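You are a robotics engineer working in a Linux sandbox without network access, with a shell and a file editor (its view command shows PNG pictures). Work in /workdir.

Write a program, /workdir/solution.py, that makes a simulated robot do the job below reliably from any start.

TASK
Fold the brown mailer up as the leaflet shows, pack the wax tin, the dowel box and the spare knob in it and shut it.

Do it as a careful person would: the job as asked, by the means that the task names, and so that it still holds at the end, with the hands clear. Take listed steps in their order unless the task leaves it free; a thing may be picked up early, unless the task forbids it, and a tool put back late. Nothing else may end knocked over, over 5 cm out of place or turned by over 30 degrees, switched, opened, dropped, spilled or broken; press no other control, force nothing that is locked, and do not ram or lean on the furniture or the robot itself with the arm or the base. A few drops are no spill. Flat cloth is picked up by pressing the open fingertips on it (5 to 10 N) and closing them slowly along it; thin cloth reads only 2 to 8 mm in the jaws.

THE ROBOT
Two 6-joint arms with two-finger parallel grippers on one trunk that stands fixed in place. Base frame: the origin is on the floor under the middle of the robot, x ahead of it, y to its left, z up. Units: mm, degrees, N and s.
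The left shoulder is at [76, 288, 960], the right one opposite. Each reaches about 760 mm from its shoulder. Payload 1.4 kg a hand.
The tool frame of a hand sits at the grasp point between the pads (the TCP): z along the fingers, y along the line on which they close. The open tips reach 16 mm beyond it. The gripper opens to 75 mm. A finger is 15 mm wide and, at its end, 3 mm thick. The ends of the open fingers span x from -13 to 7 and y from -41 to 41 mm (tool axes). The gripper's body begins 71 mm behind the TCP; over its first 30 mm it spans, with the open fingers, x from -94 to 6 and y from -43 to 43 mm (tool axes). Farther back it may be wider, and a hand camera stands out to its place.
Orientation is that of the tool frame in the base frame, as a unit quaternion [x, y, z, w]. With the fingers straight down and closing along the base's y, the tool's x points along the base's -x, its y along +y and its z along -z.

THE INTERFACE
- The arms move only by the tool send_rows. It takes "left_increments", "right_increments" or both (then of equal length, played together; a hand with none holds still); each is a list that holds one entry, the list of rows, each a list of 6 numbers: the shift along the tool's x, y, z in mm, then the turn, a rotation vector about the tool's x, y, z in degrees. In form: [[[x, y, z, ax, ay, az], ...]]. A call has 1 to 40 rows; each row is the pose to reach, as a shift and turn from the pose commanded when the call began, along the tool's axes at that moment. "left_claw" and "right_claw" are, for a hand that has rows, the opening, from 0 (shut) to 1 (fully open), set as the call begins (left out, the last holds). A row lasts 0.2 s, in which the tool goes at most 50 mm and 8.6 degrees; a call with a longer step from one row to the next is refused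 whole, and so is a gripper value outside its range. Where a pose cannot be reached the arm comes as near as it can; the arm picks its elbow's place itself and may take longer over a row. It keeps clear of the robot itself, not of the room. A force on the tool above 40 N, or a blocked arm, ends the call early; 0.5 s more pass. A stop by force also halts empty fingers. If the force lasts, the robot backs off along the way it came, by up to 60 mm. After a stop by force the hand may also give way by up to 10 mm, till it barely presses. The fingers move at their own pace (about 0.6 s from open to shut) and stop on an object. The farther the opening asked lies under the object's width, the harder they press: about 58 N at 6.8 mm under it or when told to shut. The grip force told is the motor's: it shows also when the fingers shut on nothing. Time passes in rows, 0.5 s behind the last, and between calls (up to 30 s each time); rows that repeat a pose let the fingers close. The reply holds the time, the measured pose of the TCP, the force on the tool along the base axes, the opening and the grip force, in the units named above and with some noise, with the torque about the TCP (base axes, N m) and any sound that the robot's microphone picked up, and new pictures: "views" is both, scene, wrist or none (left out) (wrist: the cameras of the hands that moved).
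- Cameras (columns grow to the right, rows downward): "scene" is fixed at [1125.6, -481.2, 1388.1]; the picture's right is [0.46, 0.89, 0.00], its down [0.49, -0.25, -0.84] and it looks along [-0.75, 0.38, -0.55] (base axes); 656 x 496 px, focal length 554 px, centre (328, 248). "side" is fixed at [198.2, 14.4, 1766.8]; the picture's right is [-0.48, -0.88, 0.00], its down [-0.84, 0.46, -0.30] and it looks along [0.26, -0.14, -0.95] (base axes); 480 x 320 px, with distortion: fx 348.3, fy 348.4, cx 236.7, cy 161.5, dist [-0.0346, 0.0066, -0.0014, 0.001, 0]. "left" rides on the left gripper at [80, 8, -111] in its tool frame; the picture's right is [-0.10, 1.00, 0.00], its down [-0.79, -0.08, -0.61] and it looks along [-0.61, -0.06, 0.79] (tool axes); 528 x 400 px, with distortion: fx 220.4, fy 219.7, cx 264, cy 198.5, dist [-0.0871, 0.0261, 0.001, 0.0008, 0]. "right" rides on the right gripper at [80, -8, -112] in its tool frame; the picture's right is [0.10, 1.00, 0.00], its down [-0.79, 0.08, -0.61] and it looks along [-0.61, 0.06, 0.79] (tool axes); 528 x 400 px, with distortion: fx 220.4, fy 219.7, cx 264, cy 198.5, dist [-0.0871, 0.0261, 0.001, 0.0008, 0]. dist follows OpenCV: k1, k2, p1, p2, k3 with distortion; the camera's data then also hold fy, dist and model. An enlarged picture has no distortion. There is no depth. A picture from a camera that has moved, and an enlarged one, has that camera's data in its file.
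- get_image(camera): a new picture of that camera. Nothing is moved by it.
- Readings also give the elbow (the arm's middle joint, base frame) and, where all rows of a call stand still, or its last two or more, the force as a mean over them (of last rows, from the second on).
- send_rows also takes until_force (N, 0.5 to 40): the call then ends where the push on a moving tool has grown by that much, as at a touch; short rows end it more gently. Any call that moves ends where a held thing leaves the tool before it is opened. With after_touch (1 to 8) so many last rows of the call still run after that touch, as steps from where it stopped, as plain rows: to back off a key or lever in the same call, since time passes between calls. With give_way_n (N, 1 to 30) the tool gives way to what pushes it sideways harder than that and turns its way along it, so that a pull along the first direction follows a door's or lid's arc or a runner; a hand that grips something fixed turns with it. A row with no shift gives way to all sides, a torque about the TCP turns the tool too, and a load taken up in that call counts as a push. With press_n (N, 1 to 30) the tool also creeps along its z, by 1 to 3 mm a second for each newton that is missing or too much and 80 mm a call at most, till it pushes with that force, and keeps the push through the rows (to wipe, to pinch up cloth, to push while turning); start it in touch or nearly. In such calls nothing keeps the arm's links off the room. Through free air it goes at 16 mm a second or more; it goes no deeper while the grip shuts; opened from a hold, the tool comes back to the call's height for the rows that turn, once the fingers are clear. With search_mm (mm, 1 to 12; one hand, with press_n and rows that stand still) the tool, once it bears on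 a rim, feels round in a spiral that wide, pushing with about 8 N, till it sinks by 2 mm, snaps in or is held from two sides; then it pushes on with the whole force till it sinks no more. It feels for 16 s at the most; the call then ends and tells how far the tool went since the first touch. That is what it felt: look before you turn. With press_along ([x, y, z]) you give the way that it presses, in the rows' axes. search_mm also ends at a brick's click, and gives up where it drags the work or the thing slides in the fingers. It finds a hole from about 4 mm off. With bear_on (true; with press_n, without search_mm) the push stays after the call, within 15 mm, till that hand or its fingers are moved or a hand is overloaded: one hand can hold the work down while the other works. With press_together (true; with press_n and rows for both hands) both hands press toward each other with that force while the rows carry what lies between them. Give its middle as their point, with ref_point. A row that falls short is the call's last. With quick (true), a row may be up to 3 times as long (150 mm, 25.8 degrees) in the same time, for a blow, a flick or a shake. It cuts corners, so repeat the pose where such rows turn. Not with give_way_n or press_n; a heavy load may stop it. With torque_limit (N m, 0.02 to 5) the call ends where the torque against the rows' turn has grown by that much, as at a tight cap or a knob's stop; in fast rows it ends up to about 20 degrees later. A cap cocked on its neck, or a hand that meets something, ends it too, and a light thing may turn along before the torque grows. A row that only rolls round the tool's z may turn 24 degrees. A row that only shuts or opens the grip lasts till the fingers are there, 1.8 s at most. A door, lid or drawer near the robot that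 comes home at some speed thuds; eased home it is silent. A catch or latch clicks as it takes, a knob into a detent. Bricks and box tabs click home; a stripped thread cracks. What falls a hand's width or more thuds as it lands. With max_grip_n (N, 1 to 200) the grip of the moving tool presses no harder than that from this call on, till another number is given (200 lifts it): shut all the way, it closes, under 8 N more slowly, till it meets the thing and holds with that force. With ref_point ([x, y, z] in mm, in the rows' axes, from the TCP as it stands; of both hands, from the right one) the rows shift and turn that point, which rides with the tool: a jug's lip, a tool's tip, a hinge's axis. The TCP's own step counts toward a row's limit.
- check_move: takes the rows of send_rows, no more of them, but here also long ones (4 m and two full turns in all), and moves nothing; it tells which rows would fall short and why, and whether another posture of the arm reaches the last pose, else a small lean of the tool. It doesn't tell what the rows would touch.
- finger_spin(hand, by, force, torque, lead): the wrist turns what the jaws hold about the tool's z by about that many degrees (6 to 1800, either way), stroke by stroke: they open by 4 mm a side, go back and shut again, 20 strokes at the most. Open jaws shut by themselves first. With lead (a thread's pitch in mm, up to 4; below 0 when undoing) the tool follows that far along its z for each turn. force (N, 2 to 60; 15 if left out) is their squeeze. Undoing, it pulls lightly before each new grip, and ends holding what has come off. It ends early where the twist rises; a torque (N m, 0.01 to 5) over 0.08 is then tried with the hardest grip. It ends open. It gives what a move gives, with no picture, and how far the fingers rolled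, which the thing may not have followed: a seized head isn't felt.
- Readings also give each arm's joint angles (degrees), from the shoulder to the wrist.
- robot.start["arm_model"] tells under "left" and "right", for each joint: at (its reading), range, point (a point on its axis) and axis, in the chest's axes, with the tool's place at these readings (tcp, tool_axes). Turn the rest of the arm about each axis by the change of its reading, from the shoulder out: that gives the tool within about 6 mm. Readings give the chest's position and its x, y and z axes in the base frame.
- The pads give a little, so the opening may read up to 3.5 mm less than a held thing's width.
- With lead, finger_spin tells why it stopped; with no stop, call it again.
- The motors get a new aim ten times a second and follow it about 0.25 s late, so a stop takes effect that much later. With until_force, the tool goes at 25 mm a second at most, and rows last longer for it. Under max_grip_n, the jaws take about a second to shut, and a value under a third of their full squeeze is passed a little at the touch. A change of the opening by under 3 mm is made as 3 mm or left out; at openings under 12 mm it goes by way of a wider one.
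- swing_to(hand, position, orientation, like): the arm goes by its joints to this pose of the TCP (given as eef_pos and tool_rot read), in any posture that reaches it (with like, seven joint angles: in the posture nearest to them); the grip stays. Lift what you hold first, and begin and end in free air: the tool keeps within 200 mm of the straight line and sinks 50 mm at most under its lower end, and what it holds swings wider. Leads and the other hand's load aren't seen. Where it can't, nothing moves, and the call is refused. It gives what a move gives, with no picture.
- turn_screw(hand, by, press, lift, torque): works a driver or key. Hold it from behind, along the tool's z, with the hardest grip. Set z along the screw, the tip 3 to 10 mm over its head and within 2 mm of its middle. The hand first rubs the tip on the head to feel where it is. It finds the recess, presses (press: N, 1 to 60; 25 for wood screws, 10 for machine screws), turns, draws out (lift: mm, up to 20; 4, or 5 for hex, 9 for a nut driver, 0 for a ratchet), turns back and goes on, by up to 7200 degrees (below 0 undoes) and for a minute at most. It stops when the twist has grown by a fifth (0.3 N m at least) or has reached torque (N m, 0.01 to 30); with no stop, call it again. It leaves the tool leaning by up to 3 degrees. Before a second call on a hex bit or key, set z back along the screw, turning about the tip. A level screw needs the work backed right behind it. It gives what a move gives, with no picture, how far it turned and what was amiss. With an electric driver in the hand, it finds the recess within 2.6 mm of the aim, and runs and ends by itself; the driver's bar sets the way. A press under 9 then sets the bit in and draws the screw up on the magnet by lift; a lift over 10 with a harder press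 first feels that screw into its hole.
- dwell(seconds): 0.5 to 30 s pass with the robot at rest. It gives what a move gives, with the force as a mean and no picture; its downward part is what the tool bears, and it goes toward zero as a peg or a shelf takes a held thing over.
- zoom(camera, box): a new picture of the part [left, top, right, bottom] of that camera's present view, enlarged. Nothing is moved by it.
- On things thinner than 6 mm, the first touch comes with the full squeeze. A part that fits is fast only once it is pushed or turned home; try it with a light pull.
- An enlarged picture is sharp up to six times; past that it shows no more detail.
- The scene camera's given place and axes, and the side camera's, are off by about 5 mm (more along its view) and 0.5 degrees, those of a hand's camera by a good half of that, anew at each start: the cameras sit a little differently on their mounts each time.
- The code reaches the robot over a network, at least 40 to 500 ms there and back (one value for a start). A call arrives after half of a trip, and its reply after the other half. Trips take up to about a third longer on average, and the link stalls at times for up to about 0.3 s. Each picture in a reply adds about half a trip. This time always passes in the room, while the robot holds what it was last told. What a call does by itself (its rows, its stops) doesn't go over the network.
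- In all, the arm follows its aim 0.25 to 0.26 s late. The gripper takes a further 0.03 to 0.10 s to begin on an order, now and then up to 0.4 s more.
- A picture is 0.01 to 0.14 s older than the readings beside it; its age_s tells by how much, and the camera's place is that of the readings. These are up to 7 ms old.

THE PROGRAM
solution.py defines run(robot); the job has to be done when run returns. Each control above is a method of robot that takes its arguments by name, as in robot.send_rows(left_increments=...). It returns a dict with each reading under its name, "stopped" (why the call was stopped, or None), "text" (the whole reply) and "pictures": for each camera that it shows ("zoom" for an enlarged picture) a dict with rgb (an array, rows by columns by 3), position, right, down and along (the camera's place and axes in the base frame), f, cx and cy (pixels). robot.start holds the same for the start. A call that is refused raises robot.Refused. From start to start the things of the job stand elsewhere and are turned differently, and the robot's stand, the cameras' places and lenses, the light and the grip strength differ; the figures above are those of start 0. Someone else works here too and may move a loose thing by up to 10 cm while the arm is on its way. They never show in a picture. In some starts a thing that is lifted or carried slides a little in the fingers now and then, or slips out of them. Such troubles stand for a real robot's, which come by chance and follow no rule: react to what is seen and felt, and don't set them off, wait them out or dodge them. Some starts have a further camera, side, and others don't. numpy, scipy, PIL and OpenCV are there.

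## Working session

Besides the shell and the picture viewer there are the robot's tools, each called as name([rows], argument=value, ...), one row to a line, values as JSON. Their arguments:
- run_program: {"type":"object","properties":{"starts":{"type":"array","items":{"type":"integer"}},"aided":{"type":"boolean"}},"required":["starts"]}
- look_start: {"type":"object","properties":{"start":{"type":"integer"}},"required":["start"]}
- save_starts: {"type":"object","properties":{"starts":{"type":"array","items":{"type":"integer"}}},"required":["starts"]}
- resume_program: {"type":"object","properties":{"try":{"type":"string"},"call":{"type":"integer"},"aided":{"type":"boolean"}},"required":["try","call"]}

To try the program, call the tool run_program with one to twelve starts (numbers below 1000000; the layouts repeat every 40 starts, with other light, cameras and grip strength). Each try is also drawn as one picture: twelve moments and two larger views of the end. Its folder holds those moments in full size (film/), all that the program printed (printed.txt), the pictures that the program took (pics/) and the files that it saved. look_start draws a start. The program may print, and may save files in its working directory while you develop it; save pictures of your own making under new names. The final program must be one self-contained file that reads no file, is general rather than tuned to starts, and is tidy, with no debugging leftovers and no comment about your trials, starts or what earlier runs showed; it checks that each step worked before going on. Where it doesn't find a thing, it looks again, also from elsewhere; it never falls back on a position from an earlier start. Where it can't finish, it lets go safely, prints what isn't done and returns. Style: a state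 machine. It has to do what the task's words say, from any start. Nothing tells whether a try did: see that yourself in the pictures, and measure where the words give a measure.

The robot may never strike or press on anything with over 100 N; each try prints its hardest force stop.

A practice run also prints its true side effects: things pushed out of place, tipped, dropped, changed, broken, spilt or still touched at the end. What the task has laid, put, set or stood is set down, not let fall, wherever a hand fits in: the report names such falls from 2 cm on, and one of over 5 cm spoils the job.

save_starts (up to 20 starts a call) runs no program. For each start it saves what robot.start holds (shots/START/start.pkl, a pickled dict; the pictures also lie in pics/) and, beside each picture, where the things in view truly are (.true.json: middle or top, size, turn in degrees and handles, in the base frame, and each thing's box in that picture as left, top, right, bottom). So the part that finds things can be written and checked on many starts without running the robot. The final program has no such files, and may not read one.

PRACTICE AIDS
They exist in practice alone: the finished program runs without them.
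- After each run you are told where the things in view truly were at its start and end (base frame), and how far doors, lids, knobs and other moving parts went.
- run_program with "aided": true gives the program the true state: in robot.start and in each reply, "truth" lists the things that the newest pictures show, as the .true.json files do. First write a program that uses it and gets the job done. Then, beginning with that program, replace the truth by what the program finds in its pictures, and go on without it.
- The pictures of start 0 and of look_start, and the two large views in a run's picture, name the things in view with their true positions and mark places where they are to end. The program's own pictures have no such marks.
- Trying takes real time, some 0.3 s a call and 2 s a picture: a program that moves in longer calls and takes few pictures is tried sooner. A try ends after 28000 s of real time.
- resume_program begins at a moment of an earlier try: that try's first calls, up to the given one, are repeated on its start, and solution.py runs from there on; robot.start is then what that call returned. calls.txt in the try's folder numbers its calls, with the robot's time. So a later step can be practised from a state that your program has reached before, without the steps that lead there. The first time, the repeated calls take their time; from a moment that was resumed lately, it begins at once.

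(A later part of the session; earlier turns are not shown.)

```bash
cd /workdir && cat src/30_steps.py
```

```text
# ------------------------------------------------------------------ folding

PRY_X = 30  # where along the front wall the first fold is made
HUB = (0, 46)  # the middle of the flat blank
SPOTS = [(side * x, y) for side in (1, -1) for x, y in (
    (180, 28), (180, -28), (124, 0), (115, 80), (115, -80), (55, -82), (60, 82), (105, 178), (45, 242), (60, 150),
    (60, 0))]
SETTING = 8  # seconds for which a crease is held, to take its set
HOLD_X, HOLD_LEAN = 56, 20  # where the helping hand holds the front wall, and how it leans
GRIP_DEPTH = 28  # how far from its crease the fingertips hold the front wall


def side_of(box, hand):
    """The sign of the mailer's x on this hand's side of the robot."""
    return 1 if box.axes[1, 0] * OUTWARD[hand] > 0 else -1


def bearing(side, degrees):
    """A bearing that is given for the mailer's +x side, mirrored to this side."""
    return degrees if side > 0 else 180 - degrees


def on_front(box, x, angle, side, lean=0, crease=(-56, .8), force=np.zeros(3), depth=GRIP_DEPTH):
    """The hand in the plane of the front wall, when that stands at this angle."""
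    return Aim(box.at(x, crease[0] - depth * cos(angle), crease[1] + depth * sin(angle)),
               box.hand(side * lean, angle - 90, bearing(side, 0)), force)


def back_off(rig, hand, by, width=None):
    """Draws the fingers back along their own line."""
    rig.shift(hand, -by * rig.goal[hand].axes[:, 2], width=width)


def take_front(rig, hand, box, x, angle, lean=0):
    """Pinches the front wall from above, sets it upright and tells how high it is held."""
    side = side_of(box, hand)
    for slant in (angle, (angle + 90) / 2, 90):
        astride = on_front(box, x, angle, side, lean, depth=GRIP_DEPTH + 2)
        astride = astride._replace(axes=on_front(box, x, slant, side, lean).axes)
        above = astride._replace(at=astride.at - 65 * astride.axes[:, 2])
        if rig.reaches(hand, [above, astride]) > 6 and (above.at - 180 * above.axes[:, 2])[0] > 190:
            break
    rig.swing(hand, above._replace(at=above.at + 15 * Z), 55)
    rig.go(hand, above, astride)
    rig.grip(hand, 0)
    rig.go(hand, on_front(box, x, 90, side, lean), on_front(box, x, 90, side, lean, force=8 * Z), hold=1)
    depth = box.local(rig.here(hand).at)[2] - .8
    rig.goal[hand] = on_front(box, x, 90, side, lean, depth=depth)
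    return depth


def let_go(rig, hand, width=25):
    rig.go(hand, rig.goal[hand]._replace(force=np.zeros(3)), width=width, hold=2)
    back_off(rig, hand, 60)


def press_down(rig, hand, at, axes, width, force=14):
    rig.swing(hand, Aim(at + 90 * Z, axes), width)
    rig.go(hand, Aim(at + 20 * Z, axes), Aim(at + 8 * Z, axes), Aim(at, axes), Aim(at, axes, force * Z))


def lift_off(rig, hand, height=90):
    rig.go(hand, rig.goal[hand]._replace(force=np.zeros(3)),
           rig.goal[hand]._replace(at=rig.goal[hand].at + height * Z, force=np.zeros(3)))


def drag(rig, places, spots, press=10):
    """Slides the flat blank through these places under a fingertip of each hand."""
    ways = {}
    for hand, spot in spots.items():
        points = [place.at(*spot, 1.6) for place in places]
        axes = upright(125 * OUTWARD[hand])
        steps = np.diff(points, axis=0)
        ways[hand] = [Aim(point, axes, press * (Z - .55 * step / max(np.linalg.norm(step), 2)))
                      for point, step in zip(points[1:], steps)] + [Aim(points[-1], axes, press * Z)]
        press_down(rig, hand, points[0], axes, 0, press)
    rig.move(ways, step=15)
    rig.move({hand: [way[-1]._replace(force=np.zeros(3)), Aim(way[-1].at + 90 * Z, way[-1].axes)]
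              for hand, way in ways.items()})
    for hand in HANDS:
        rig.park(hand)


def plan_drag(rig, box, goal, edge):
    """The longest slide toward the goal for which both hands find a spot on the blank."""
    turn = wrap(goal.yaw - box.yaw)
    for share in (1, .7, .5, .35, .2):
        swept = turn * share
        if abs(swept) > 70:
            continue
        hub = goal.at(*HUB)
        if abs(turn) > 30:
            hub[0] = min(hub[0], edge + 110)
        first = box.at(*HUB)
        places = between(box, placed(HUB, first + (hub - first) * min(1, 1.5 * share), box.yaw + 1.1 * swept), HUB)
        tracks = np.array([[place.at(*spot) for place in places[::max(1, len(places) // 3)] + places[-1:]]
                           for spot in SPOTS])
        free = {hand: [k for k, track in enumerate(tracks) if track[:, 0].min() > max(edge + 18, 205)
                       and (track[:, 1] * OUTWARD[hand]).min() > -160
                       and rig.reaches(hand, [Aim(at, upright(125 * OUTWARD[hand])) for at in track]) > 12]
                for hand in HANDS}
        pairs = [(np.linalg.norm(tracks[a, 0] - tracks[b, 0]), a, b) for a in free[LEFT] for b in free[RIGHT]
                 if (tracks[a, :, 1] - tracks[b, :, 1]).min() > 150]
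        if pairs and max(pairs)[0] > 250:
            return places, {LEFT: SPOTS[max(pairs)[1]], RIGHT: SPOTS[max(pairs)[2]]}
    raise Trouble('the hands find no hold on the blank')


def between(start, end, spot=(0, 0)):
    """Places from start to end, over which that spot of the mailer goes straight."""
    turn, first, last = wrap(end.yaw - start.yaw), start.at(*spot), end.at(*spot)
    count = 2 + int(max(abs(turn) / 6, np.linalg.norm(last - first) / 15))
    return [placed(spot, first + (last - first) * share, start.yaw + turn * share)
            for share in np.linspace(0, 1, count)]


def placed(spot, at, yaw):
    """The place that has this spot of the mailer at that point."""
    return Place(*(at[:2] - (spin(yaw * Z) @ vec(*spot, 0))[:2]), yaw)


def pry_front(rig, hand, box):
    """Clamps the flat front wall between its crease and its edge and levers the edge up."""
    side = side_of(box, hand)
    tilted = lambda lean: box.hand(0, lean, bearing(side, 0))
    press_down(rig, hand, box.at(side * PRY_X, -74, .8), tilted(-2), OPEN, 24)
    rig.grip(hand, 0, force=14, hold=5)
    inner = vec(0, -side * rig.width(hand) / 2, 16)
    pivot = rig.here(hand, inner).at * vec(1, 1, 0) + box.at(0, 0, 1.6) * Z
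    for lean in (0, 10, 17, 24, 31, 40):
        rig.go(hand, Aim(pivot, tilted(lean), 28 * Z, inner), turn=4)
        if rig.width(hand) < 40:
            break
    rig.go(hand, Aim(pivot + 12 * Z, tilted(lean), point=inner), width=OPEN)
    rig.go(hand, Aim(box.at(side * PRY_X, -80, 60), tilted(0)))


def push_front_up(rig, hand, box):
    """One finger holds the base down while the other pushes the half raised wall over."""
    side = side_of(box, hand)
    tilted = lambda lean: box.hand(0, lean, bearing(side, 0))
    press_down(rig, hand, box.at(side * PRY_X, -74, .8), tilted(0), OPEN, 21)
    rig.grip(hand, 0, force=7, hold=5)
    inner = vec(0, -side * rig.width(hand) / 2, 16)
    pivot = rig.here(hand, inner).at * vec(1, 1, 0) + box.at(0, 0, 1.6) * Z
    rig.go(hand, *[Aim(pivot, tilted(lean), 24 * Z, inner) for lean in (2, 25)], turn=4)
    rig.go(hand, Aim(pivot, tilted(38), 24 * Z, inner), max_grip_n=16, width=0, turn=4, hold=4)
    tip = rig.here(hand).at
    rig.go(hand, Aim(tip + 3 * Z, tilted(38)), Aim(tip + 3 * Z, tilted(0)))
    rig.go(hand, Aim(tip + box.along(0, -6, 20), tilted(0)), width=45)
    lift_off(rig, hand, 50)


def fold_back(rig, hand, box, depth):
    """Tips the base, by the held front wall, over the back wall and down again."""
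    side, helper = side_of(box, hand), OTHER[hand]

    def tipped(base, wall, press=0., spring=0., away=0.):
        crease = 56 - away - 112 * cos(min(base, 130)), .8 + 112 * sin(base)
        return on_front(box, side * PRY_X, wall, side, crease=crease, depth=depth,
                        force=box.axes @ spin(-base * X) @ vec(0, -press, -spring))

    press_down(rig, helper, box.at(-side * 72, 94, 1.6), box.hand(-side * 38, 25, bearing(-side, 0)), 0, 14)
    rig.go(hand, tipped(15, 90, 0, 1), tipped(30, 90, 0, 1), tipped(45, 90, 1, 2), tipped(60, 90, 3, 2),
           tipped(75, 90, 5, 2), tipped(90, 93, 8, 2), tipped(103, 100, 10, 2))
    for _ in range(2):
        depth -= (rig.here(hand).at - rig.goal[hand].at) @ rig.goal[hand].axes[:, 2]
        rig.go(hand, tipped(107, 102, 11, 2))
    pin = rig.goal[helper]._replace(force=np.zeros(3))
    rig.go(helper, *[pin._replace(at=pin.at + box.along(-side * out, back, up))
                     for out, back, up in ((0, 0, 0), (10, 5, 20), (130, 30, 60), (250, 30, 120))])
    rig.park(helper)
    rig.go(hand, tipped(117, 112, 10, 2), tipped(127, 120, 6, 2), tipped(138, 125, 4, 2), tipped(150, 128, 2, 2))
    rig.dwell(SETTING)
    rig.go(hand, *[tipped(base, wall, away=away) for base, wall, away in (
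        (135, 125, 0), (120, 120, 10), (105, 112, 25), (90, 105, 45), (70, 105, 45), (50, 105, 45), (35, 105, 30),
        (18, 105, 12), (0, 110, 0), (0, 90, 0))])


def carry(rig, hand, box, to):
    """Slides the mailer by the held front wall to another place."""
    aim = rig.goal[hand]
    at, axes = box.local(aim.at), box.axes.T @ aim.axes
    rig.go(hand, *[Aim(place.at(*at), place.axes @ axes) for place in between(box, to)[1:]])
    return to


def pin_side(rig, hand, box):
    """Holds the flat side panel on this hand's side down."""
    side = side_of(box, hand)
    press_down(rig, hand, box.at(side * 168, -3, 1.6), box.hand(side * 35, 0, bearing(side, 0)), OPEN, 18)


def crease_front(rig, hand, box, angle):
    """Pushes the front wall well over, so that it springs back to upright."""
    side = side_of(box, hand)

    def outside(wall, gap=4, reach=42):
        return Aim(box.at(0, -56 - reach * cos(wall) - gap * sin(wall), reach * sin(wall) - gap * cos(wall)),
                   box.hand(side * 18, np.interp(wall, (50, 110), (-28, -5)), bearing(side, 0)))

    way = [outside(wall)._replace(force=np.interp(wall, (80, 150), (0, 5)) * box.along(0, -1, .8))
           for wall in np.linspace(angle, 150, 10)]
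    before = way[0]._replace(at=way[0].at + box.along(0, -32))
    rig.swing(hand, before._replace(at=before.at + 70 * Z), 0)
    rig.go(hand, before, *way)
    rig.dwell(SETTING)
    rig.go(hand, outside(130), outside(110), outside(90), outside(75), outside(75)._replace(at=outside(75).at + 70 * Z))


def raise_lid(rig, hand, box, angle):
    """Pushes the lid forward by its wing, so that the back wall settles upright."""
    side = side_of(box, hand)
    behind = lambda lid, x=104: Aim(box.at(side * x, 60 + 128 * cos(lid), 128 * sin(lid)),
                                    box.hand(side * 50, 0, bearing(side, -90)))
    rig.swing(hand, behind(angle - 14, 190), 0)
    rig.go(hand, *[behind(lid) for lid in np.linspace(angle - 14, 108, 5)])
    rig.go(hand, behind(90), behind(75), behind(75, 190))


def fold_ear(rig, hand, box, end, wall):
    """Hooks a finger behind the ear at this end (+1 is the back) and pushes it well round.

    At the back the jaws stand open, which keeps the hand's body in front of the lid's wing.
    """
    side = side_of(box, hand)
    width, forward = (60, 10) if end > 0 else (0, 0)

    def behind(angle, reach=39, gap=3, height=23):
        crease = 56 + height * cos(wall) / sin(wall)
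        at = box.at(side * (93.4 + reach * cos(angle) + gap * sin(angle)),
                    end * (crease - reach * sin(angle) + gap * cos(angle)), height)
        axes = box.hand(side * np.interp(angle, (20, 90), (48, 43)), -forward, bearing(side, 0))
        return Aim(at, axes, point=vec(0, -side * width / 2, 16))

    hook = behind(0, 37, 15)
    beside = hook._replace(at=hook.at + box.along(side * 40, 0, 5))
    rig.swing(hand, beside._replace(at=beside.at + box.along(side * 10, -end * 10, 45)), width)
    rig.go(hand, beside, hook, *[behind(angle) for angle in np.linspace(10, 152, 10)])
    rig.dwell(SETTING)
    rig.go(hand, *[behind(angle) for angle in (125, 105, 85, 65)],
           behind(65)._replace(at=behind(65).at + box.along(side * 60, 0, 30)))


def hold_front(rig, hand, box, angle):
    """Takes the front wall near this hand's end of it, out of the other hand's way."""
    return take_front(rig, hand, box, side_of(box, hand) * HOLD_X, angle, HOLD_LEAN)


def holding(box, hand, depth, angle):
    side = side_of(box, hand)
    return on_front(box, side * HOLD_X, angle, side, HOLD_LEAN, depth=depth)


def roll_side(rig, hand, box, depth):
    """Raises the side panel on this hand's side, rolls it over the ears and pinches it home."""
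    side, helper = side_of(box, hand), OTHER[hand]
    level = holding(box, helper, depth, 90)
    edge, roll = box.at(-side * 95.7, 0), spin(box.along(0, -side * 24))
    rig.go(helper, level, Aim(edge + roll @ (level.at - edge), roll @ level.axes))

    def inner_tip(x, z, outward, forward, gap=30):
        return Aim(box.at(side * x, -5, z), box.hand(side * outward, -forward, bearing(side, -90)),
                   point=vec(0, side * gap / 2, 16))

    rig.swing(hand, inner_tip(235, 110, 62, 0, 0), 0)
    rig.go(hand, inner_tip(225, 50, 65, 0, 0), inner_tip(152, 44, 65, 0, 0))
    rig.move({hand: [inner_tip(134, 42, 60, 0, 0)], helper: [level]})
    rig.go(helper, level._replace(force=10 * Z))
    rig.go(hand, inner_tip(122, 48, 50, 5, 0), inner_tip(112, 56, 40, 15, 0))
    rig.go(hand, inner_tip(108, 64, 35, 18), inner_tip(101, 76, 30, 22), width=30)
    rig.go(hand, inner_tip(87, 78, 27, 25), inner_tip(76, 70, 25, 25), inner_tip(71, 57, 22, 25), step=12)
    rig.go(hand, inner_tip(70, 42, 10, 25), step=12)
    rig.go(hand, inner_tip(71, 24, 0, 25), step=12)
    rig.go(hand, inner_tip(93, 23, 0, 25, 0), width=0, step=4, hold=3, max_grip_n=200)
    for grip, height in ((12, 18), (8, 14), (5, 10)):
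        rig.go(hand, inner_tip(93, height, 0, 25, 0)._replace(force=12 * Z), width=0, step=2, hold=3, max_grip_n=grip)
        if 'click' in rig.reading['text']:
            break
    rig.go(hand, inner_tip(93, height, 0, 25, 0), width=25, hold=2, max_grip_n=200)
    back_off(rig, hand, 70)


# ------------------------------------------------------------------ packing

TIN, DOWELS, KNOB = 'wax tin', 'dowel box', 'spare knob'
ACROSS = {TIN: 52, DOWELS: 38, KNOB: 34}  # the width by which each thing is gripped
BERTHS = {KNOB: (-2, -22, 20), TIN: (-36, 13, 35), DOWELS: (43, -2, 29)}  # x, y and the hand's lean


def leaning(camera, lean):
    """The hand leaned toward its camera, with its jaws level."""
    return spin(camera * Z) @ spin(lean * Y) @ upright(0)


def pick_up(rig, hand, name, at, camera, lean):
    grasp = Aim(vec(*at[:2], 746), leaning(camera, lean))
    rig.swing(hand, grasp._replace(at=grasp.at + 80 * Z), OPEN)
    rig.go(hand, grasp)
    rig.grip(hand, 0, 14, hold=5)
    rig.shift(hand, 75 * Z)


def set_down(rig, hand, name, at, camera, lean):
    rest = Aim(at + 5 * Z, leaning(camera, lean))
    rig.swing(hand, rest._replace(at=rest.at + 75 * Z))
    rig.go(hand, rest._replace(at=rest.at + 8 * Z), rest)
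    rig.grip(hand, ACROSS[name] + 8, hold=2)
    rig.shift(hand, 75 * Z)


# ------------------------------------------------------------------ shutting

def on_lid(box, tilt, x, along, inward=0.):
    """A point beside the lid, which is that far on its way from upright to shut."""
    return box.at(x, 55.5 - along * sin(tilt) - inward * cos(tilt), 54.9 + along * cos(tilt) - inward * sin(tilt))


def on_tuck(box, hand, tilt, lean, press=0., shear=0., reach=26, x=45):
    """The hand astride the tuck flap, which leans forward by that much."""
    side = side_of(box, hand)
    return Aim(on_lid(box, tilt, side * x, 109.5) + box.along(0, -reach * sin(lean), reach * cos(lean)),
               box.axes @ spin(lean * X) @ spin(side * 34 * Y) @ upright(bearing(side, 0)),
               box.along(0, -press * sin(tilt) - shear * cos(tilt), press * cos(tilt) - shear * sin(tilt)))


def take_tuck(rig, hand, box, lid):
    """Pinches the tuck flap and holds the mailer down by it, with the lid upright."""
    rig.swing(hand, on_tuck(box, hand, lid, lid + 15, reach=45, x=150), 60)
    rig.go(hand, on_tuck(box, hand, lid, lid + 5, reach=35, x=100), on_tuck(box, hand, lid, lid))
    rig.grip(hand, 0)
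    rig.go(hand, on_tuck(box, hand, 0, 0, 4))


def leave_tuck(rig, hand, box):
    rig.go(hand, on_tuck(box, hand, 0, 0), width=40, hold=2)
    rig.go(hand, on_tuck(box, hand, 0, 5, reach=35, x=100), on_tuck(box, hand, 0, 15, reach=45, x=170))


def fold_wing(rig, hand, box, peak=150):
    """Pushes the wing on this hand's side well round, so that it springs back to square."""
    side, helper = side_of(box, hand), OTHER[hand]

    def behind(angle, reach=33, gap=3, push=0.):
        at = on_lid(box, 0, side * (87.4 + reach * cos(angle) + gap * sin(angle)), 76,
                    reach * sin(angle) - gap * cos(angle))
        heading = np.interp(angle, (60, 150), (0, 30))
        return Aim(at, box.axes @ spin(-side * heading * Z) @ spin(side * 60 * Y) @ upright(bearing(side, 0)),
                   push * box.along(side * sin(angle), cos(angle)))

    rig.swing(hand, behind(0, 95, 22), 0)
    held = rig.goal[helper]
    way = [behind(angle, push=min(3, 1 + angle / 60)) for angle in np.linspace(10, peak, 10)]
    rig.go(hand, behind(0, 33, 22))
    rig.move({hand: way, helper: [held._replace(force=held.force - aim.force) for aim in way]}, step=15)
    rig.dwell(SETTING)
    rig.move({hand: [behind(angle) for angle in (130, 110, 90, 70)] + [behind(70, 33, 60)], helper: [held]})


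def crease_tuck(rig, hand, box):
    """Turns the held tuck flap forward, and then the lid a little."""
    helper = OTHER[hand]
    take_front(rig, helper, box, side_of(box, helper) * 62, 88, 32)
    rig.go(helper, rig.goal[helper]._replace(force=6 * Z))
    rig.go(hand, *[on_tuck(box, hand, -.5 * lean, lean, 0, .5 + lean / 60) for lean in np.linspace(12, 80, 7)])
    rig.dwell(SETTING)
    rig.go(hand, *[on_tuck(box, hand, tilt, lean) for tilt, lean in ((-25, 70), (-8, 64), (10, 64), (2, 66))])
    rig.go(hand, width=30, hold=2)
    rig.shift(hand, box.along(side_of(box, hand) * 110, -10, 5))
    let_go(rig, helper)


def tuck_in(rig, hand, box, lid, tuck):
    """Draws the lid down with one finger on it and one on its flap, which goes in behind the front wall.

    The other hand stands behind the mailer and keeps it from sliding off.
    """
    side, helper, width = side_of(box, hand), OTHER[hand], 50

    def astride(tilt, angle, gap=1., drag=0., reach=30, x=18):
        at = on_lid(box, tilt, side * x, 109.5 + reach * cos(angle) + gap * sin(angle),
                    reach * sin(angle) - gap * cos(angle))
        push = max(0, angle - tuck + 8) / 18 * (gap < 5)
        return Aim(at, box.hand(side * 35, min(0, 50 - tilt), bearing(side, 0)),
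                   box.axes @ spin((tilt + angle) * X) @ vec(0, push, -drag), vec(5, side * width / 2, 16))

    def on_top(tilt, along, lean, opening=width, press=2.):
        return Aim(on_lid(box, tilt, side * 18, along, -1), box.hand(side * 35, -lean, bearing(side, 0)), press * Z,
                   vec(5, -side * opening / 2, 16))

    def backing(x, y, z, force=np.zeros(3)):
        return Aim(box.at(-side * x, y, z), box.hand(-side * 52, 20, bearing(-side, 0)), force)

    rig.swing(hand, astride(lid, tuck, 30, x=170), width)
    rig.go(hand, astride(lid, tuck, 25), astride(lid, tuck),
           *[astride(tilt, tuck + tilt / 5) for tilt in np.linspace(lid + 8, 47, 4)], step=15)
    rig.swing(helper, backing(150, 80, 100), 0)
    rig.go(helper, backing(40, 72, 60), backing(12, 68, 44), backing(12, 59, 44))
    way = [astride(tilt, angle, drag=drag) for tilt, angle, drag in (
        (47, 85, .2), (48, 98, .5), (50, 108, .8), (53, 114, 1), (60, 114, 1.3), (67, 114, 1.3), (74, 112, 1.3))]
    for part in (way[:2], way[2:4], way[4:]):
        rig.move({hand: part, helper: [backing(12, 59, 44, -aim.force * vec(1, 1, 0)) for aim in part]}, step=8, hold=1)
    rig.move({hand: [on_top(77, 62, 14), on_top(81, 62, 3)], helper: [backing(12, 60, 44)]}, step=8, turn=4)
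    rig.go(helper, backing(12, 66, 44), backing(150, 80, 100))
    rig.go(hand, on_top(83, 76, 0, OPEN), on_top(90, 78, 0, OPEN), on_top(90, 78, 0, OPEN, 12), width=OPEN, step=8)
    rig.dwell(3)
    lift_off(rig, hand)
```

```bash
cd /workdir && cat dev/aid.py dev/exp.py dev/mk.sh; ls dev/old
```

```text
# ================= dev overlay
import sys, pickle, os
np.set_printoptions(precision=1, suppress=True, linewidth=220)
MOCK = 'mujoco' in sys.modules
LOG = sys.stdout if MOCK else open('log.txt', 'w')
def log(*a): print(*a, file=LOG, flush=True)
SHORT = lambda n: ''.join(w[0] for w in n.split()) if ' ' in n else n
class Dev:
    n = 0; truth = {}; saved = {}; quiet = False; extra = {}; side = True; said = {}
_call, _play = Rig.call, Rig.play
def take(r):
    for t in r.get('truth') or []: Dev.truth[t['name'].replace('brown mailer ', '')] = dict(t, n=Dev.n)
def call(s, control, **k):
    r = _call(s, control, **k); Dev.n += 1; take(r)
    if control == 'send_rows':
        x = [l for l in r['text'].split('\n') if l and not l.startswith(('left_', 'right_', 'chest', 'clock', 'left joints', 'right joints', 'stops so', 'stopped'))]
        if x or r['stopped']: log('   text', r['stopped'] or '', *x)
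    save(s); return r
def save(s):
    if MOCK: return
    Dev.saved[Dev.n] = pickle.dumps((s.sent, {h: tuple(g) for h, g in s.goal.items()}, {k: v for k, v in s.reading.items() if k not in ('pictures', 'text', 'truth')}, Dev.truth, {h: a.errors for h, a in s.arms.items()}, Dev.extra))
    with open('state.pkl', 'ab') as f: pickle.dump((Dev.n, Dev.saved[Dev.n]), f)
def state(full=False):
    m = Dev.truth.get('brown mailer'); out = '%d,%d,%d,%d' % (*m['centre'], m['yaw']) if m else ''
    for n, t in Dev.truth.items():
        if 'now' in t and (abs(t['now']-Dev.said.get(n, 0)) > 1.5 or full and abs(t['now']) > 1.5):
            out += ' %s%s%.0f' % (SHORT(n), '=' if t['n'] == Dev.n else '~', t['now']); Dev.said[n] = t['now']
    return out
def play(s, rows, o):
    f = sys._getframe(1); last = ''
    while f.f_code.co_name in ('pl', 'move', 'go', 'grip', 'shift', 'swing', 'park', 'press_down', 'lift_off', 'back_off', 'let_go', 'take_front'): last = f.f_code.co_name; f = f.f_back
    tag = '%s.%s' % (f.f_code.co_name[:10], last)
    try: _play(s, rows, o)
    finally:
        if not MOCK and Dev.side and last not in ('swing', 'park'): [s.call('get_image', camera=c) for c in (Dev.side if isinstance(Dev.side, str) else 'side').split()]
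        if not Dev.quiet and last not in ('swing', 'park'):
            log(Dev.n, tag, *['%s w%.0f e%s F%s' % (h[0], s.width(h), (s.here(h, s.goal[h].point).at-s.goal[h].at).round().astype(int), s.force(h).round().astype(int)) for h in rows[0]], state())
            if MOCK: s.robot.snap('%d %s' % (Dev.n, tag))
Rig.call, Rig.play = call, play
def true_box(): m = Dev.truth['brown mailer']; return Place(*m['centre'][:2], m['yaw'])
def hinge(n): return Dev.truth[n]['now']
def peek(rig, *cams):
    for c in cams or ('side', 'scene'): rig.call('get_image', camera=c)
    log(Dev.n, 'LOOK', state(True)); return true_box()
def zoom(rig, P, w, cam='scene'):
    if MOCK: return
    p = rig.call('get_image', camera=cam)['pictures'][cam]; d = P-p['position']; z = d@p['along']; H, W = p['rgb'].shape[:2]
    u = p['f']*d@p['right']/z+p['cx']; v = p['f']*d@p['down']/z+p['cy']; h = w*p['f']/z/2
    rig.call('zoom', camera=cam, box=[int(max(0, u-h)), int(max(0, v-.75*h)), int(min(W, u+h)), int(min(H, v+.75*h))])
def begin(robot, start=None):
    take(robot.start); rig = Rig(robot)
    if start is not None:
        for h, e in pickle.load(open(f'/workdir/dev/theta{start}.pkl', 'rb')).items(): rig.arms[h].errors = e
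    return rig
def resume(robot, run, n):
    with open(f'/workdir/runs/{run}/state.pkl', 'rb') as f:
        while True:
            try: k, b = pickle.load(f)
            except EOFError: break
            if k == n: got = b
    sent, goal, reading, Dev.truth, errors, Dev.extra = pickle.loads(got); Dev.n = n
    if 'left_eef_pos' not in robot.start: robot.start.update(reading)
    robot.start['arm_model'] = pickle.load(open('/workdir/shots/%d/start.pkl' % (int(run.split('start')[1]) % 40), 'rb'))['arm_model']
    rig = Rig(robot); take(robot.start); rig.sent, rig.goal = sent, {h: Aim(*g) for h, g in goal.items()}
    for h in errors: rig.arms[h].errors = errors[h]
    return rig
def guard(f):
    def g(robot):
        try: f(robot)
        except Exception as e:
            import traceback; log(''.join('%s:%d ' % (t.name, t.lineno) for t in traceback.extract_tb(e.__traceback__)), repr(e))
    return g
def bottom(s='right'):
    a,b,c=[hinge(s+' '+n) for n in ('outer wall','wall top','inner wall')]; r=np.radians([a,a+b,a+b+c]); L=vec(54.1,4.8,53.1)
    return '%.1f %.1f %.1f bottom %.2f %.2f'%(a,b,c,95.7+L@np.cos(r),L@np.sin(r))
def tilt(): return hinge('back wall')+hinge('lid')-90
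def pack_all(rig):
    T=Dev.truth
    pick_up(rig,RIGHT,DOWELS,T[DOWELS]['centre'],T[DOWELS]['yaw']+90,0); ACROSS[DOWELS]=60; set_down(rig,RIGHT,DOWELS,vec(420,-330,740),-90,0); ACROSS[DOWELS]=38; rig.park(RIGHT)
    for n in BERTHS:
        box=peek(rig); at=vec(*T[n]['centre']); hand=LEFT if at[1]>0 else RIGHT; x,y,lean=BERTHS[n]
        cams=(T[n]['yaw'],T[n]['yaw']+180) if n==DOWELS else range(0,360,20)
        cam=max(cams,key=lambda c: min(30,rig.reaches(hand,[Aim(vec(*at[:2],z),leaning(c,lean)) for z in (746,826)]))-abs(wrap(c-180))/20-200*(at[0]+175*cos(c)<185))
        pick_up(rig,hand,n,at,cam,lean); set_down(rig,hand,n,box.at(x,y,1.6),box.yaw-90,lean)
        if not MOCK: rig.call('get_image',camera=hand)
        rig.shift(hand,vec(0,150*OUTWARD[hand],0)); rig.park(hand)
    box=peek(rig); log([box.local(vec(*Dev.truth[n]['centre'])) for n in BERTHS],rig.reading['clock']); return box
def shut_all(rig,box):
    take_tuck(rig,LEFT,box,tilt()); fold_wing(rig,RIGHT,box); leave_tuck(rig,LEFT,box); box=peek(rig)
    take_tuck(rig,RIGHT,box,tilt()); fold_wing(rig,LEFT,box); rig.park(LEFT); box=peek(rig); crease_tuck(rig,RIGHT,box); rig.park(RIGHT); rig.park(LEFT); box=peek(rig)
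    tuck_in(rig,RIGHT,box,tilt(),hinge('tuck flap')); rig.park(LEFT);  rig.park(RIGHT); peek(rig); rig.dwell(10); peek(rig); log(rig.reading['clock'])
def run(robot):
    rig=resume(robot,'052_start9',442); Dev.side='scene'; Dev.quiet=False
    box=peek(rig)
    tuck_in(rig,RIGHT,box,tilt(),hinge('tuck flap')); rig.park(LEFT);  rig.park(RIGHT); peek(rig); rig.dwell(20); peek(rig); zoom(rig,box.at(0,0,40),300)
cd /workdir; (cat src/*.py dev/aid.py dev/exp.py; echo "run=guard(run)") > solution.py; mkdir -p dev/old; cp dev/exp.py dev/old/exp_$(ls -d runs/* | sort -V | tail -1 | cut -c6-8)_next.py
exp_021_next.py
exp_022_next.py
exp_023_next.py
exp_024_next.py
exp_025_next.py
exp_026_next.py
exp_027_next.py
exp_028_next.py
exp_029_next.py
exp_030_next.py
exp_031_next.py
exp_032_next.py
exp_033_next.py
exp_034_next.py
exp_035_next.py
exp_036_next.py
exp_037_next.py
exp_038_next.py
exp_039_next.py
exp_040_next.py
exp_041_next.py
exp_042_next.py
exp_043_next.py
exp_044_next.py
exp_045_next.py
exp_046_next.py
exp_047_next.py
exp_048_next.py
exp_049_next.py
exp_050_next.py
exp_051_next.py
exp_052_next.py
exp_053_next.py
exp_054_next.py
```

```bash
cd /workdir && cat dev/flat.py dev/t7.py dev/ortho.py dev/mont.py dev/st.py
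```

```text
import pickle,cv2,numpy as np,sys
from scipy.spatial.transform import Rotation as Ro
from scipy.ndimage import map_coordinates
sys.path.insert(0,'dev')
from ortho import proj
np.set_printoptions(precision=2,suppress=True,linewidth=200)
def arc(cx,cy,r,a0,a1,n=5): return [(cx+r*np.cos(a),cy+r*np.sin(a)) for a in np.radians(np.linspace(a0,a1,n))]
HALF=[(0,269.2)]+arc(61.3,247.2,22,90,0)+[(83.3,219.6),(87.4,219.6),(87.4,215.5),(133.5,199),(133.7,165),(130,152),(122,139),(112,126),(100,116),(87.4,111),(93.4,109),(120,106),(145.7,92),(145.7,60),(145.7,56),(149.8,56),(154.6,53.5),(207.7,51),
 (207.7,-51),(154.6,-53.5),(149.8,-56),(145.7,-56),(145.7,-60),(145.7,-92),(120,-106),(93.4,-109),(90,-109.3),(11,-109.3)]+arc(0,-109.3,11,20,90,4)
def samples(step=5):
    P=[];N=[];I=[]
    H=np.array(HALF)
    for sx in (1,-1):
        for i in range(len(H)-1):
            a,b=H[i]*[sx,1],H[i+1]*[sx,1]; L=np.linalg.norm(b-a)
            if L<5: continue
            n=max(1,int(L/step)); d=(b-a)/L
            for k in range(n): P.append(a+(b-a)*(k+.5)/n); N.append(sx*np.array([-d[1],d[0]])); I.append(i)
    P=np.c_[P,np.full(len(P),1.6)]; N=np.c_[N,np.zeros(len(N))]
    return P,N,np.array(I)
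def cardness(rgb):
    f=rgb.astype(np.float32)+4; L=f.mean(2)
    return np.log(f[...,0]/f[...,2])*.5+np.log(f[...,0]/f[...,1]),L
def moved(p,x):
    R=Ro.from_rotvec(np.radians(x[3:])).as_matrix(); q=dict(p); q['position']=p['position']+x[:3]
    for k in ('right','down','along'): q[k]=R@p[k]
    return q
def fit(p,P,N,mask=None,ranges=(30,30,16,16,8,8,4,4,3),x=None):
    C,L=cardness(p['rgb']); x=np.zeros(6) if x is None else x.copy(); H,W=C.shape
    bad=(L<42) if mask is None else mask
    bad=cv2.dilate(bad.astype(np.uint8),np.ones((5,5),np.uint8))
    for rg in ranges:
        q=moved(p,x); uv=proj(q,P); T=np.cross(N,[0,0,1.]); t=proj(q,P+T)-uv; t/=np.linalg.norm(t,axis=1)[:,None]
        n=np.c_[-t[:,1],t[:,0]]; n*=np.sign(((proj(q,P+N)-uv)*n).sum(1))[:,None]
        d=P-q['position']; z=d@q['along']
        ok=(z>20)&(uv[:,0]>3)&(uv[:,0]<W-4)&(uv[:,1]>3)&(uv[:,1]<H-4)&(np.linalg.norm(d,axis=1)<2*z)
        w=max(2,rg//3); s=np.arange(-rg-w,rg+w+.1,.5)
        g=uv[:,None]+n[:,None]*s[None,:,None]
        def samp(I,b=cv2.INTER_LINEAR): return np.mean([cv2.remap(I,(g+k*t[:,None]).astype(np.float32),None,b,borderMode=cv2.BORDER_REPLICATE) for k in (-1.5,0,1.5)],0)
        c=samp(C); b=samp(bad.astype(np.float32))
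        k=np.arange(-2*w,2*w+1); ker=np.sign(k)*(1-np.abs(k)/(2*w+1)); ker/=np.abs(ker).sum()/2
        r=-cv2.filter2D(c,-1,ker[None].astype(np.float32)); r[cv2.dilate(b,np.ones((1,2*w+1),np.uint8))>0]=0
        r=r[:,2*w:-2*w]; ss=s[2*w:-2*w]
        j=np.argmax(r*np.exp(-(ss/rg)**2*.4),1); j=np.clip(j,1,len(ss)-2); i=np.arange(len(j))
        a0,a1,a2=r[i,j-1],r[i,j],r[i,j+1]; off=ss[j]+.5*np.clip(.5*(a0-a2)/np.minimum(a0-2*a1+a2,-1e-6),-1,1)
        ok&=a1>.06
        J=np.stack([((proj(moved(p,x+e*.1),P)-uv)*n).sum(1)*10 for e in np.eye(6)],1)
        dx=np.zeros(6); pri=1/np.array([8,8,8,4,4,4.])**2
        for it in range(8):
            sg=max(.5,rg/4*(2 if it<3 else 1)); e=off-J@dx; ww=ok/(1+(e/sg)**2)**2/sg**2/4
            A=J.T@(J*ww[:,None])+np.diag(pri); dx=np.linalg.solve(A,J.T@(ww*off)-pri*x)
        x+=dx
    e=off-J@dx
    return x,dict(ok=ok,e=e,uv=uv,n=n,off=off,cov=np.linalg.inv(A),mm=e/np.abs(((proj(q,P+N)-uv)*n).sum(1)))
if __name__=='__main__':
    from mont import mont
    D,T=pickle.load(open('runs/021_start9/cal.pkl','rb'))
    a=np.radians(-61.2); M=Ro.from_rotvec([0,0,a]).as_matrix(); P,N,I=samples(); P=P@M.T+[321,111,740]; N=N@M.T
    ims=[]; E={}
    for d in D:
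        p=d['pic']; p['rgb']=cv2.imdecode(p['rgb'],1)
        x,r=fit(p,P,N); d['x']=x; d['cov']=r['cov']; inl=r['ok']&(abs(r['e'])<1.5); d['inl']=inl.sum()/r['ok'].sum()
        print(d['h'],x,np.sqrt(np.diag(r['cov'])),r['ok'].sum(),inl.sum(),'%.2f'%r['e'][inl].std())
        if d['inl']>.8:
            for i,m in zip(I[r['ok']],r['mm'][r['ok']]): E.setdefault(i,[]).append(m)
        im=p['rgb'][:,:,::-1].copy()
        for u,o,g in zip(r['uv'],r['ok'],inl):
            if 0<u[0]<528 and 0<u[1]<400: cv2.circle(im,(int(round(u[0])),int(round(u[1]))),1,(0,255,0) if g else (0,0,255) if o else (255,0,0),-1)
        ims.append(im)
    for i in sorted(E): print(HALF[i],HALF[i+1],len(E[i]),'%.2f'%np.median(E[i]))
    mont(ims[:6]+ims[22:28],'dev/v.png',4,.8)
    pickle.dump(D,open('dev/cal9.pkl','wb'))
import sys,pickle,glob; sys.path.insert(0,'dev')
src=open('dev/lib0.py').read().replace("LOG=open('log.txt','w')",''); exec(src)
from ortho import proj
np.set_printoptions(precision=2,suppress=True,linewidth=200)
D=pickle.load(open('dev/cal9b.pkl','rb')); st=pickle.load(open('shots/9/start.pkl','rb'))
def sk(v): return np.cross(np.eye(3),v)
def apex(im,u):
    g=im.astype(np.float32)[...,0]; u0,v0=int(u[0])-14,int(u[1])-14
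    w=cv2.resize(g[v0:v0+32,u0:u0+28],None,fx=8,fy=8,interpolation=cv2.INTER_CUBIC)
    m=w<(np.percentile(w,3)*.5+np.percentile(w[:30],50)*.5)+5; ys,xs=np.nonzero(m); top=ys<ys.min()+16
    return V((xs[top].mean()+.5)/8-.5+u0,(ys.min()+.5)/8-.5+v0+.5)
out={}
for h in ('left','right'):
    K=Kin(st['arm_model'][h],V(0,0,960)); Js=[];Ws=[];ys=[]; Dh=[d for d in D if d['h']==h]
    for d in Dh:
        q=np.radians(np.array(d['q'])[K.i]); p,R,J,pts=K.fk(q); c=d['pic']['position']; A=J[3:].T; r=np.pi/180
        Jj=np.vstack([np.cross(A,c-pts).T*r,A.T])
        Jb=np.block([[np.eye(3),-sk(c-K.pt[0])*r],[np.zeros((3,3)),np.eye(3)]])
        Jc=np.block([[R,np.zeros((3,3))],[np.zeros((3,3)),R]])
        com=p+R@V(-30,0,-110); tau=np.array([A[k]@np.cross(com-pts[k],-Z) for k in range(6)])/100
        Js.append(np.hstack([Jj,Jb,Jj*tau,Jc])); Ws.append(d['info']/6); ys.append(d['x'])
    s=np.r_[[2]*6,4,4,4,2,2,2,[1]*6,3,3,3,.4,.4,.4]
    H=sum(J.T@W@J for J,W in zip(Js,Ws))+np.diag(1/s**2); g=sum(J.T@W@y for J,W,y in zip(Js,Ws,ys))
    th=np.linalg.solve(H,g); print(h,th[18:])
    from flat import moved
    med=np.median([x['pic']['rgb'] for x in Dh],0); p,R=Dh[0]['pose']; pic=Dh[0]['pic']
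    for sg in (1,-1):
        P=p+R@V(6,38.5*sg,16); u=proj(pic,P); m=apex(med,u)
        J=np.stack([proj(moved(pic,np.r_[R@e[:3],R@e[3:]]),P)-u for e in np.eye(6)],1); J=np.c_[np.zeros((2,18)),J]
        print(m-u,J@th); H=H+J.T@J/.5**2; g=g+J.T@(m-u)/.5**2
    th=np.linalg.solve(H,g); print(th); out[h]=th
pickle.dump(out,open('dev/theta9.pkl','wb'))
import json,numpy as np,cv2
def load(f):
    j=json.load(open(f[:-4]+'.json')); j={k:(np.array(v) if isinstance(v,list) else v) for k,v in j.items()}
    j['rgb']=cv2.imread(f)[:,:,::-1].copy(); return j
def proj(p,P):
    d=P-p['position']; z=d@p['along']; x=d@p['right']/z; y=d@p['down']/z
    if 'dist' in p:
        k1,k2,p1,p2,k3=p['dist']; r=x*x+y*y; g=1+k1*r+k2*r*r
        x,y=x*g+2*p1*x*y+p2*(r+2*x*x),y*g+p1*(r+2*y*y)+2*p2*x*y
    return np.stack([p['f']*x+p['cx'],p.get('fy',p['f'])*y+p['cy']],-1)
def ortho(p,x0,x1,y0,y1,res,z=740):
    X,Y=np.meshgrid(np.arange(x1,x0,-res),np.arange(y1,y0,-res),indexing='ij')
    uv=proj(p,np.stack([X,Y,0*X+z],-1)).astype(np.float32)
    return cv2.remap(p['rgb'],uv[...,0],uv[...,1],cv2.INTER_LINEAR)
if __name__=='__main__':
    from mont import mont
    ims=[]
    for s in range(40):
        o=ortho(load(f'shots/{s}/pics/000_side.png'),0,900,-650,650,4)[:,:,::-1].copy()
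        o=cv2.convertScaleAbs(o,alpha=110/np.median(o))
        for x in (200,400,600,800): cv2.line(o,(0,(900-x)//4),(8,(900-x)//4),(0,255,255))
        cv2.putText(o,str(s),(5,15),0,.5,(0,255,255))
        ims.append(o)
    mont(ims[:20],'dev/v.png',5); mont(ims[20:],'dev/v2.png',5)
import sys,cv2,numpy as np
def mont(files,out,cols=2,scale=1.0):
    ims=[cv2.imread(f) if isinstance(f,str) else f for f in files]
    ims=[cv2.resize(i,None,fx=scale,fy=scale,interpolation=cv2.INTER_AREA if scale<1 else cv2.INTER_CUBIC) for i in ims]
    h=max(i.shape[0] for i in ims); w=max(i.shape[1] for i in ims)
    rows=(len(ims)+cols-1)//cols
    o=np.zeros((rows*h,cols*w,3),np.uint8)
    for k,i in enumerate(ims):
        o[k//cols*h:k//cols*h+i.shape[0],k%cols*w:k%cols*w+i.shape[1]]=i
        if isinstance(files[k],str): cv2.putText(o,files[k].split('/')[-1][:-4],(k%cols*w+3,k//cols*h+12),0,0.4,(0,255,255),1)
    cv2.imwrite(out,o)
if __name__=='__main__':
    mont(sys.argv[4:],sys.argv[1],int(sys.argv[2]),float(sys.argv[3]))
import pickle,sys
def states(run):
    out={}
    with open(f'/workdir/runs/{run}/state.pkl','rb') as f:
        while True:
            try: k,b=pickle.load(f)
            except EOFError: return out
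            out[k]=pickle.loads(b)
```

```bash
cd /workdir && for n in 035 040 041 046 049 050; do echo "#### $n"; cat dev/old/exp_${n}_next.py; done; grep -l "plan_drag" dev/old/* dev/m*.py
```

```text
#### 035
def run(robot):
    rig=resume(robot,'034_start9',27); box=true_box(); goal=Place(405,110,100); Dev.quiet=True; Dev.side=False
    rig.park(LEFT); rig.park(RIGHT)
    for i in range(7):
        if abs(wrap(goal.yaw-box.yaw))<6 and np.linalg.norm(goal.origin-box.origin)<18: break
        places,spots=plan_drag(rig,box,goal,160); log(spots,places[-1].origin,places[-1].yaw)
        drag(rig,places,spots); box=peek(rig)
    Dev.quiet=False; Dev.side=True
    rig.park(RIGHT)
    for i in range(4):
        if hinge('front wall')>15: break
        pry_front(rig,LEFT,box); box=peek(rig)
    push_front_up(rig,LEFT,box); box=peek(rig)
#### 040
def move_item(rig,hand,at,to,cam,z=3):
    ax=upright(cam); at=vec(at[0],at[1],740+z); to=vec(to[0],to[1],740+z)
    rig.swing(hand,Aim(at+80*Z,ax),OPEN); rig.go(hand,Aim(at,ax)); rig.grip(hand,0,12,hold=5)
    rig.go(hand,Aim(at+80*Z,ax),Aim(to+80*Z,ax),Aim(to+8*Z,ax),Aim(to,ax)); rig.go(hand,width=OPEN,hold=2,max_grip_n=200); rig.shift(hand,80*Z)
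def run(robot):
    rig=resume(robot,'036_start9',134); Dev.side=False; Dev.quiet=False
    box=peek(rig); log(rig.reading['clock'])
    move_item(rig,RIGHT,Dev.truth['spare knob']['centre'],(380,-450),-150); rig.park(RIGHT)
    Dev.side='scene'
    depth=take_front(rig,LEFT,box,30,hinge('front wall')); box=carry(rig,LEFT,box,Place(420,110,100))
    fold_back(rig,LEFT,box,depth); peek(rig); 
    box=carry(rig,LEFT,box,Place(365,170,-105)); let_go(rig,LEFT,50); rig.park(LEFT); box=peek(rig)
    take_front(rig,LEFT,box,-30,hinge('front wall')); box=carry(rig,LEFT,box,Place(370,0,-90)); let_go(rig,LEFT,50); box=peek(rig)
    pin_side(rig,RIGHT,box); crease_front(rig,LEFT,box,hinge('front wall')); box=peek(rig); log(rig.reading['clock'])
    fold_ears(rig,LEFT,box,{-1:hinge('front wall'),1:hinge('back wall')}); lift_off(rig,RIGHT); box=peek(rig); pin_side(rig,LEFT,box)
    fold_ears(rig,RIGHT,box,{-1:hinge('front wall'),1:hinge('back wall')}); box=peek(rig); raise_lid(rig,RIGHT,box,hinge('back wall')); lift_off(rig,LEFT); box=peek(rig); log(rig.reading['clock'])
#### 041
def run(robot):
    rig=resume(robot,'041_start9',210); Dev.side=False; Dev.quiet=False
    lift_off(rig,RIGHT); rig.park(LEFT)
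    for h in HANDS:
        o=OTHER[h]; box=peek(rig); Dev.quiet=True; depth=hold_front(rig,o,box,hinge('front wall')); rig.go(o,holding(box,o,depth,80)); Dev.quiet=False; Dev.side='scene'
        fold_ear(rig,h,box,1,hinge('back wall')); fold_ear(rig,h,box,-1,80); Dev.quiet=True; Dev.side=False
        if h==LEFT: let_go(rig,o,40); rig.park(o)
    rig.park(RIGHT); peek(rig); log(rig.reading['clock'],depth); Dev.extra['depth']=depth
    Dev.quiet=False; Dev.side='side'
    roll_side(rig,RIGHT,box,depth); rig.park(RIGHT); peek(rig)
#### 046
def bottom(s='right'):
    a,b,c=[hinge(s+' '+n) for n in ('outer wall','wall top','inner wall')]; r=np.radians([a,a+b,a+b+c]); L=vec(54.1,4.8,53.1)
    return '%.1f %.1f %.1f bottom %.2f %.2f'%(a,b,c,95.7+L@np.cos(r),L@np.sin(r))
def run(robot):
    rig=resume(robot,'044_start9',300); Dev.side='right'; Dev.quiet=False; box=true_box(); hand=RIGHT; side=1
    def inner_tip(x, z, outward, forward, gap=30):
        return Aim(box.at(side * x, -5, z), box.hand(side * outward, -forward, bearing(side, -90)), point=vec(0, side * gap / 2, 16))
    rig.go(hand, inner_tip(93, 22, 0, 25, 0), width=0, step=4, hold=5, max_grip_n=22); log(bottom(),rig.reading['right_grip_force'])
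    for g,z in ((22,22),(12,18),(8,14),(5,10),(3,10)):
        rig.go(hand, inner_tip(93, z, 0, 25, 0)._replace(force=12*Z), width=0, step=2, hold=3, max_grip_n=g); log(g,bottom(),rig.reading['right_grip_force'])
    rig.go(hand,inner_tip(93, 12, 0, 25, 0),width=25,hold=3,max_grip_n=200); log(bottom())
    back_off(rig,hand,70); log(bottom()); peek(rig)
#### 049
def move_item(rig,hand,at,cam,to,cam2,size,z=4):
    ax=upright(cam); at=vec(at[0],at[1],740+z); ax2=upright(cam2); to=to+z*Z
    rig.swing(hand,Aim(at+90*Z,ax),OPEN); rig.call('get_image',camera=hand); rig.go(hand,Aim(at,ax)); rig.grip(hand,0,12,hold=5)
    rig.shift(hand,75*Z); rig.swing(hand,Aim(to+75*Z,ax2)); rig.go(hand,Aim(to+8*Z,ax2),Aim(to,ax2)); rig.go(hand,width=size+10,hold=2,max_grip_n=200); rig.shift(hand,75*Z); rig.call('get_image',camera=hand); rig.park(hand)
def run(robot):
    rig=resume(robot,'049_start9',288); Dev.side=False; Dev.quiet=False; box=true_box(); hand=LEFT; side=-1
    def inner_tip(x, z, outward, forward, gap=30):
        return Aim(box.at(side * x, -5, z), box.hand(side * outward, -forward, bearing(side, -90)), point=vec(0, side * gap / 2, 16))
    rig.go(hand, inner_tip(93, 23, 0, 25, 0), width=0, step=4, hold=3, max_grip_n=200); peek(rig,'left'); log(bottom('left'),rig.reading['left_grip_force'])
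    if rig.width(hand)>10:
        rig.go(hand, inner_tip(93, 23, 10, 25, 0), inner_tip(93, 23, 0, 25, 0), turn=2, hold=2); log(bottom('left'))
    for grip, height in ((12, 18), (8, 14), (5, 10)):
        rig.go(hand, inner_tip(93, height, 0, 25, 0)._replace(force=12 * Z), width=0, step=2, hold=3, max_grip_n=grip); log(bottom('left'))
        if 'click' in rig.reading['text']: break
    else: return
    rig.go(hand, inner_tip(93, height, 0, 25, 0), width=25, hold=2, max_grip_n=200)
    back_off(rig, hand, 70)
    rig.park(LEFT); let_go(rig,RIGHT,50); rig.park(RIGHT); box=peek(rig); log(rig.reading['clock'])
    if hinge('left inner wall')<80 or hinge('left outer wall')<85 or hinge('right outer wall')<85: return
    T=Dev.truth; log([T[n] for n in ('wax tin','dowel box','spare knob')])
    move_item(rig,LEFT,T['wax tin']['centre'],90,box.at(-48,-4,1.6),box.yaw+180,52)
    move_item(rig,RIGHT,T['dowel box']['centre'],T['dowel box']['yaw']+90,box.at(7,-4,1.6),box.yaw,60)
    move_item(rig,RIGHT,T['spare knob']['centre'],-90,box.at(54,-4,1.6),box.yaw,34)
    box=peek(rig); log([box.local(vec(*Dev.truth[n]['centre'])) for n in ('wax tin','dowel box','spare knob')],rig.reading['clock'])
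    Dev.side='scene'
    crease_wings(rig,box,tilt()); rig.park(LEFT); rig.park(RIGHT)
    box=peek(rig); crease_tuck(rig,RIGHT,box,tilt()); rig.park(RIGHT); box=peek(rig)
    lower_lid(rig,box,tilt(),{h:hinge(h+' lid wing') for h in HANDS}); box=peek(rig)
    tuck_in(rig,RIGHT,box,tilt(),hinge('tuck flap')); rig.park(LEFT); rig.park(RIGHT); peek(rig); rig.dwell(10); peek(rig); log(rig.reading['clock'])
#### 050
def pack_all(rig):
    T=Dev.truth
    pick_up(rig,RIGHT,DOWELS,T[DOWELS]['centre'],T[DOWELS]['yaw']+90,0); ACROSS[DOWELS]=60; set_down(rig,RIGHT,DOWELS,vec(420,-330,740),-90,0); ACROSS[DOWELS]=38; rig.park(RIGHT)
    for n in BERTHS:
        box=peek(rig); at=vec(*T[n]['centre']); hand=LEFT if at[1]>0 else RIGHT; x,y,lean=BERTHS[n]
        cams=(T[n]['yaw'],T[n]['yaw']+180) if n==DOWELS else range(0,360,20)
        cam=max(cams,key=lambda c: min(30,rig.reaches(hand,[Aim(vec(*at[:2],z),leaning(c,lean)) for z in (746,826)]))-abs(wrap(c-180))/20-200*(at[0]+175*cos(c)<185))
        pick_up(rig,hand,n,at,cam,lean); set_down(rig,hand,n,box.at(x,y,1.6),box.yaw-90,lean)
        if not MOCK: rig.call('get_image',camera=hand)
        rig.shift(hand,vec(0,150*OUTWARD[hand],0)); rig.park(hand)
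    box=peek(rig); log([box.local(vec(*Dev.truth[n]['centre'])) for n in BERTHS],rig.reading['clock']); return box
def shut_all(rig,box):
    crease_wings(rig,box,tilt()); rig.park(LEFT); rig.park(RIGHT)
    box=peek(rig); crease_tuck(rig,RIGHT,box,tilt()); rig.park(RIGHT); box=peek(rig)
    lower_lid(rig,box,tilt(),{h:hinge(h+' lid wing') for h in HANDS}); box=peek(rig)
    tuck_in(rig,RIGHT,box,tilt(),hinge('tuck flap')); rig.park(LEFT); rig.park(RIGHT); peek(rig); rig.dwell(10); peek(rig); log(rig.reading['clock'])
def run(robot):
    rig=resume(robot,'050_start9',299); Dev.side=False; Dev.quiet=False
    box=pack_all(rig); Dev.side='scene side'; shut_all(rig,box)
dev/old/exp_034_next.py
dev/old/exp_035_next.py
```

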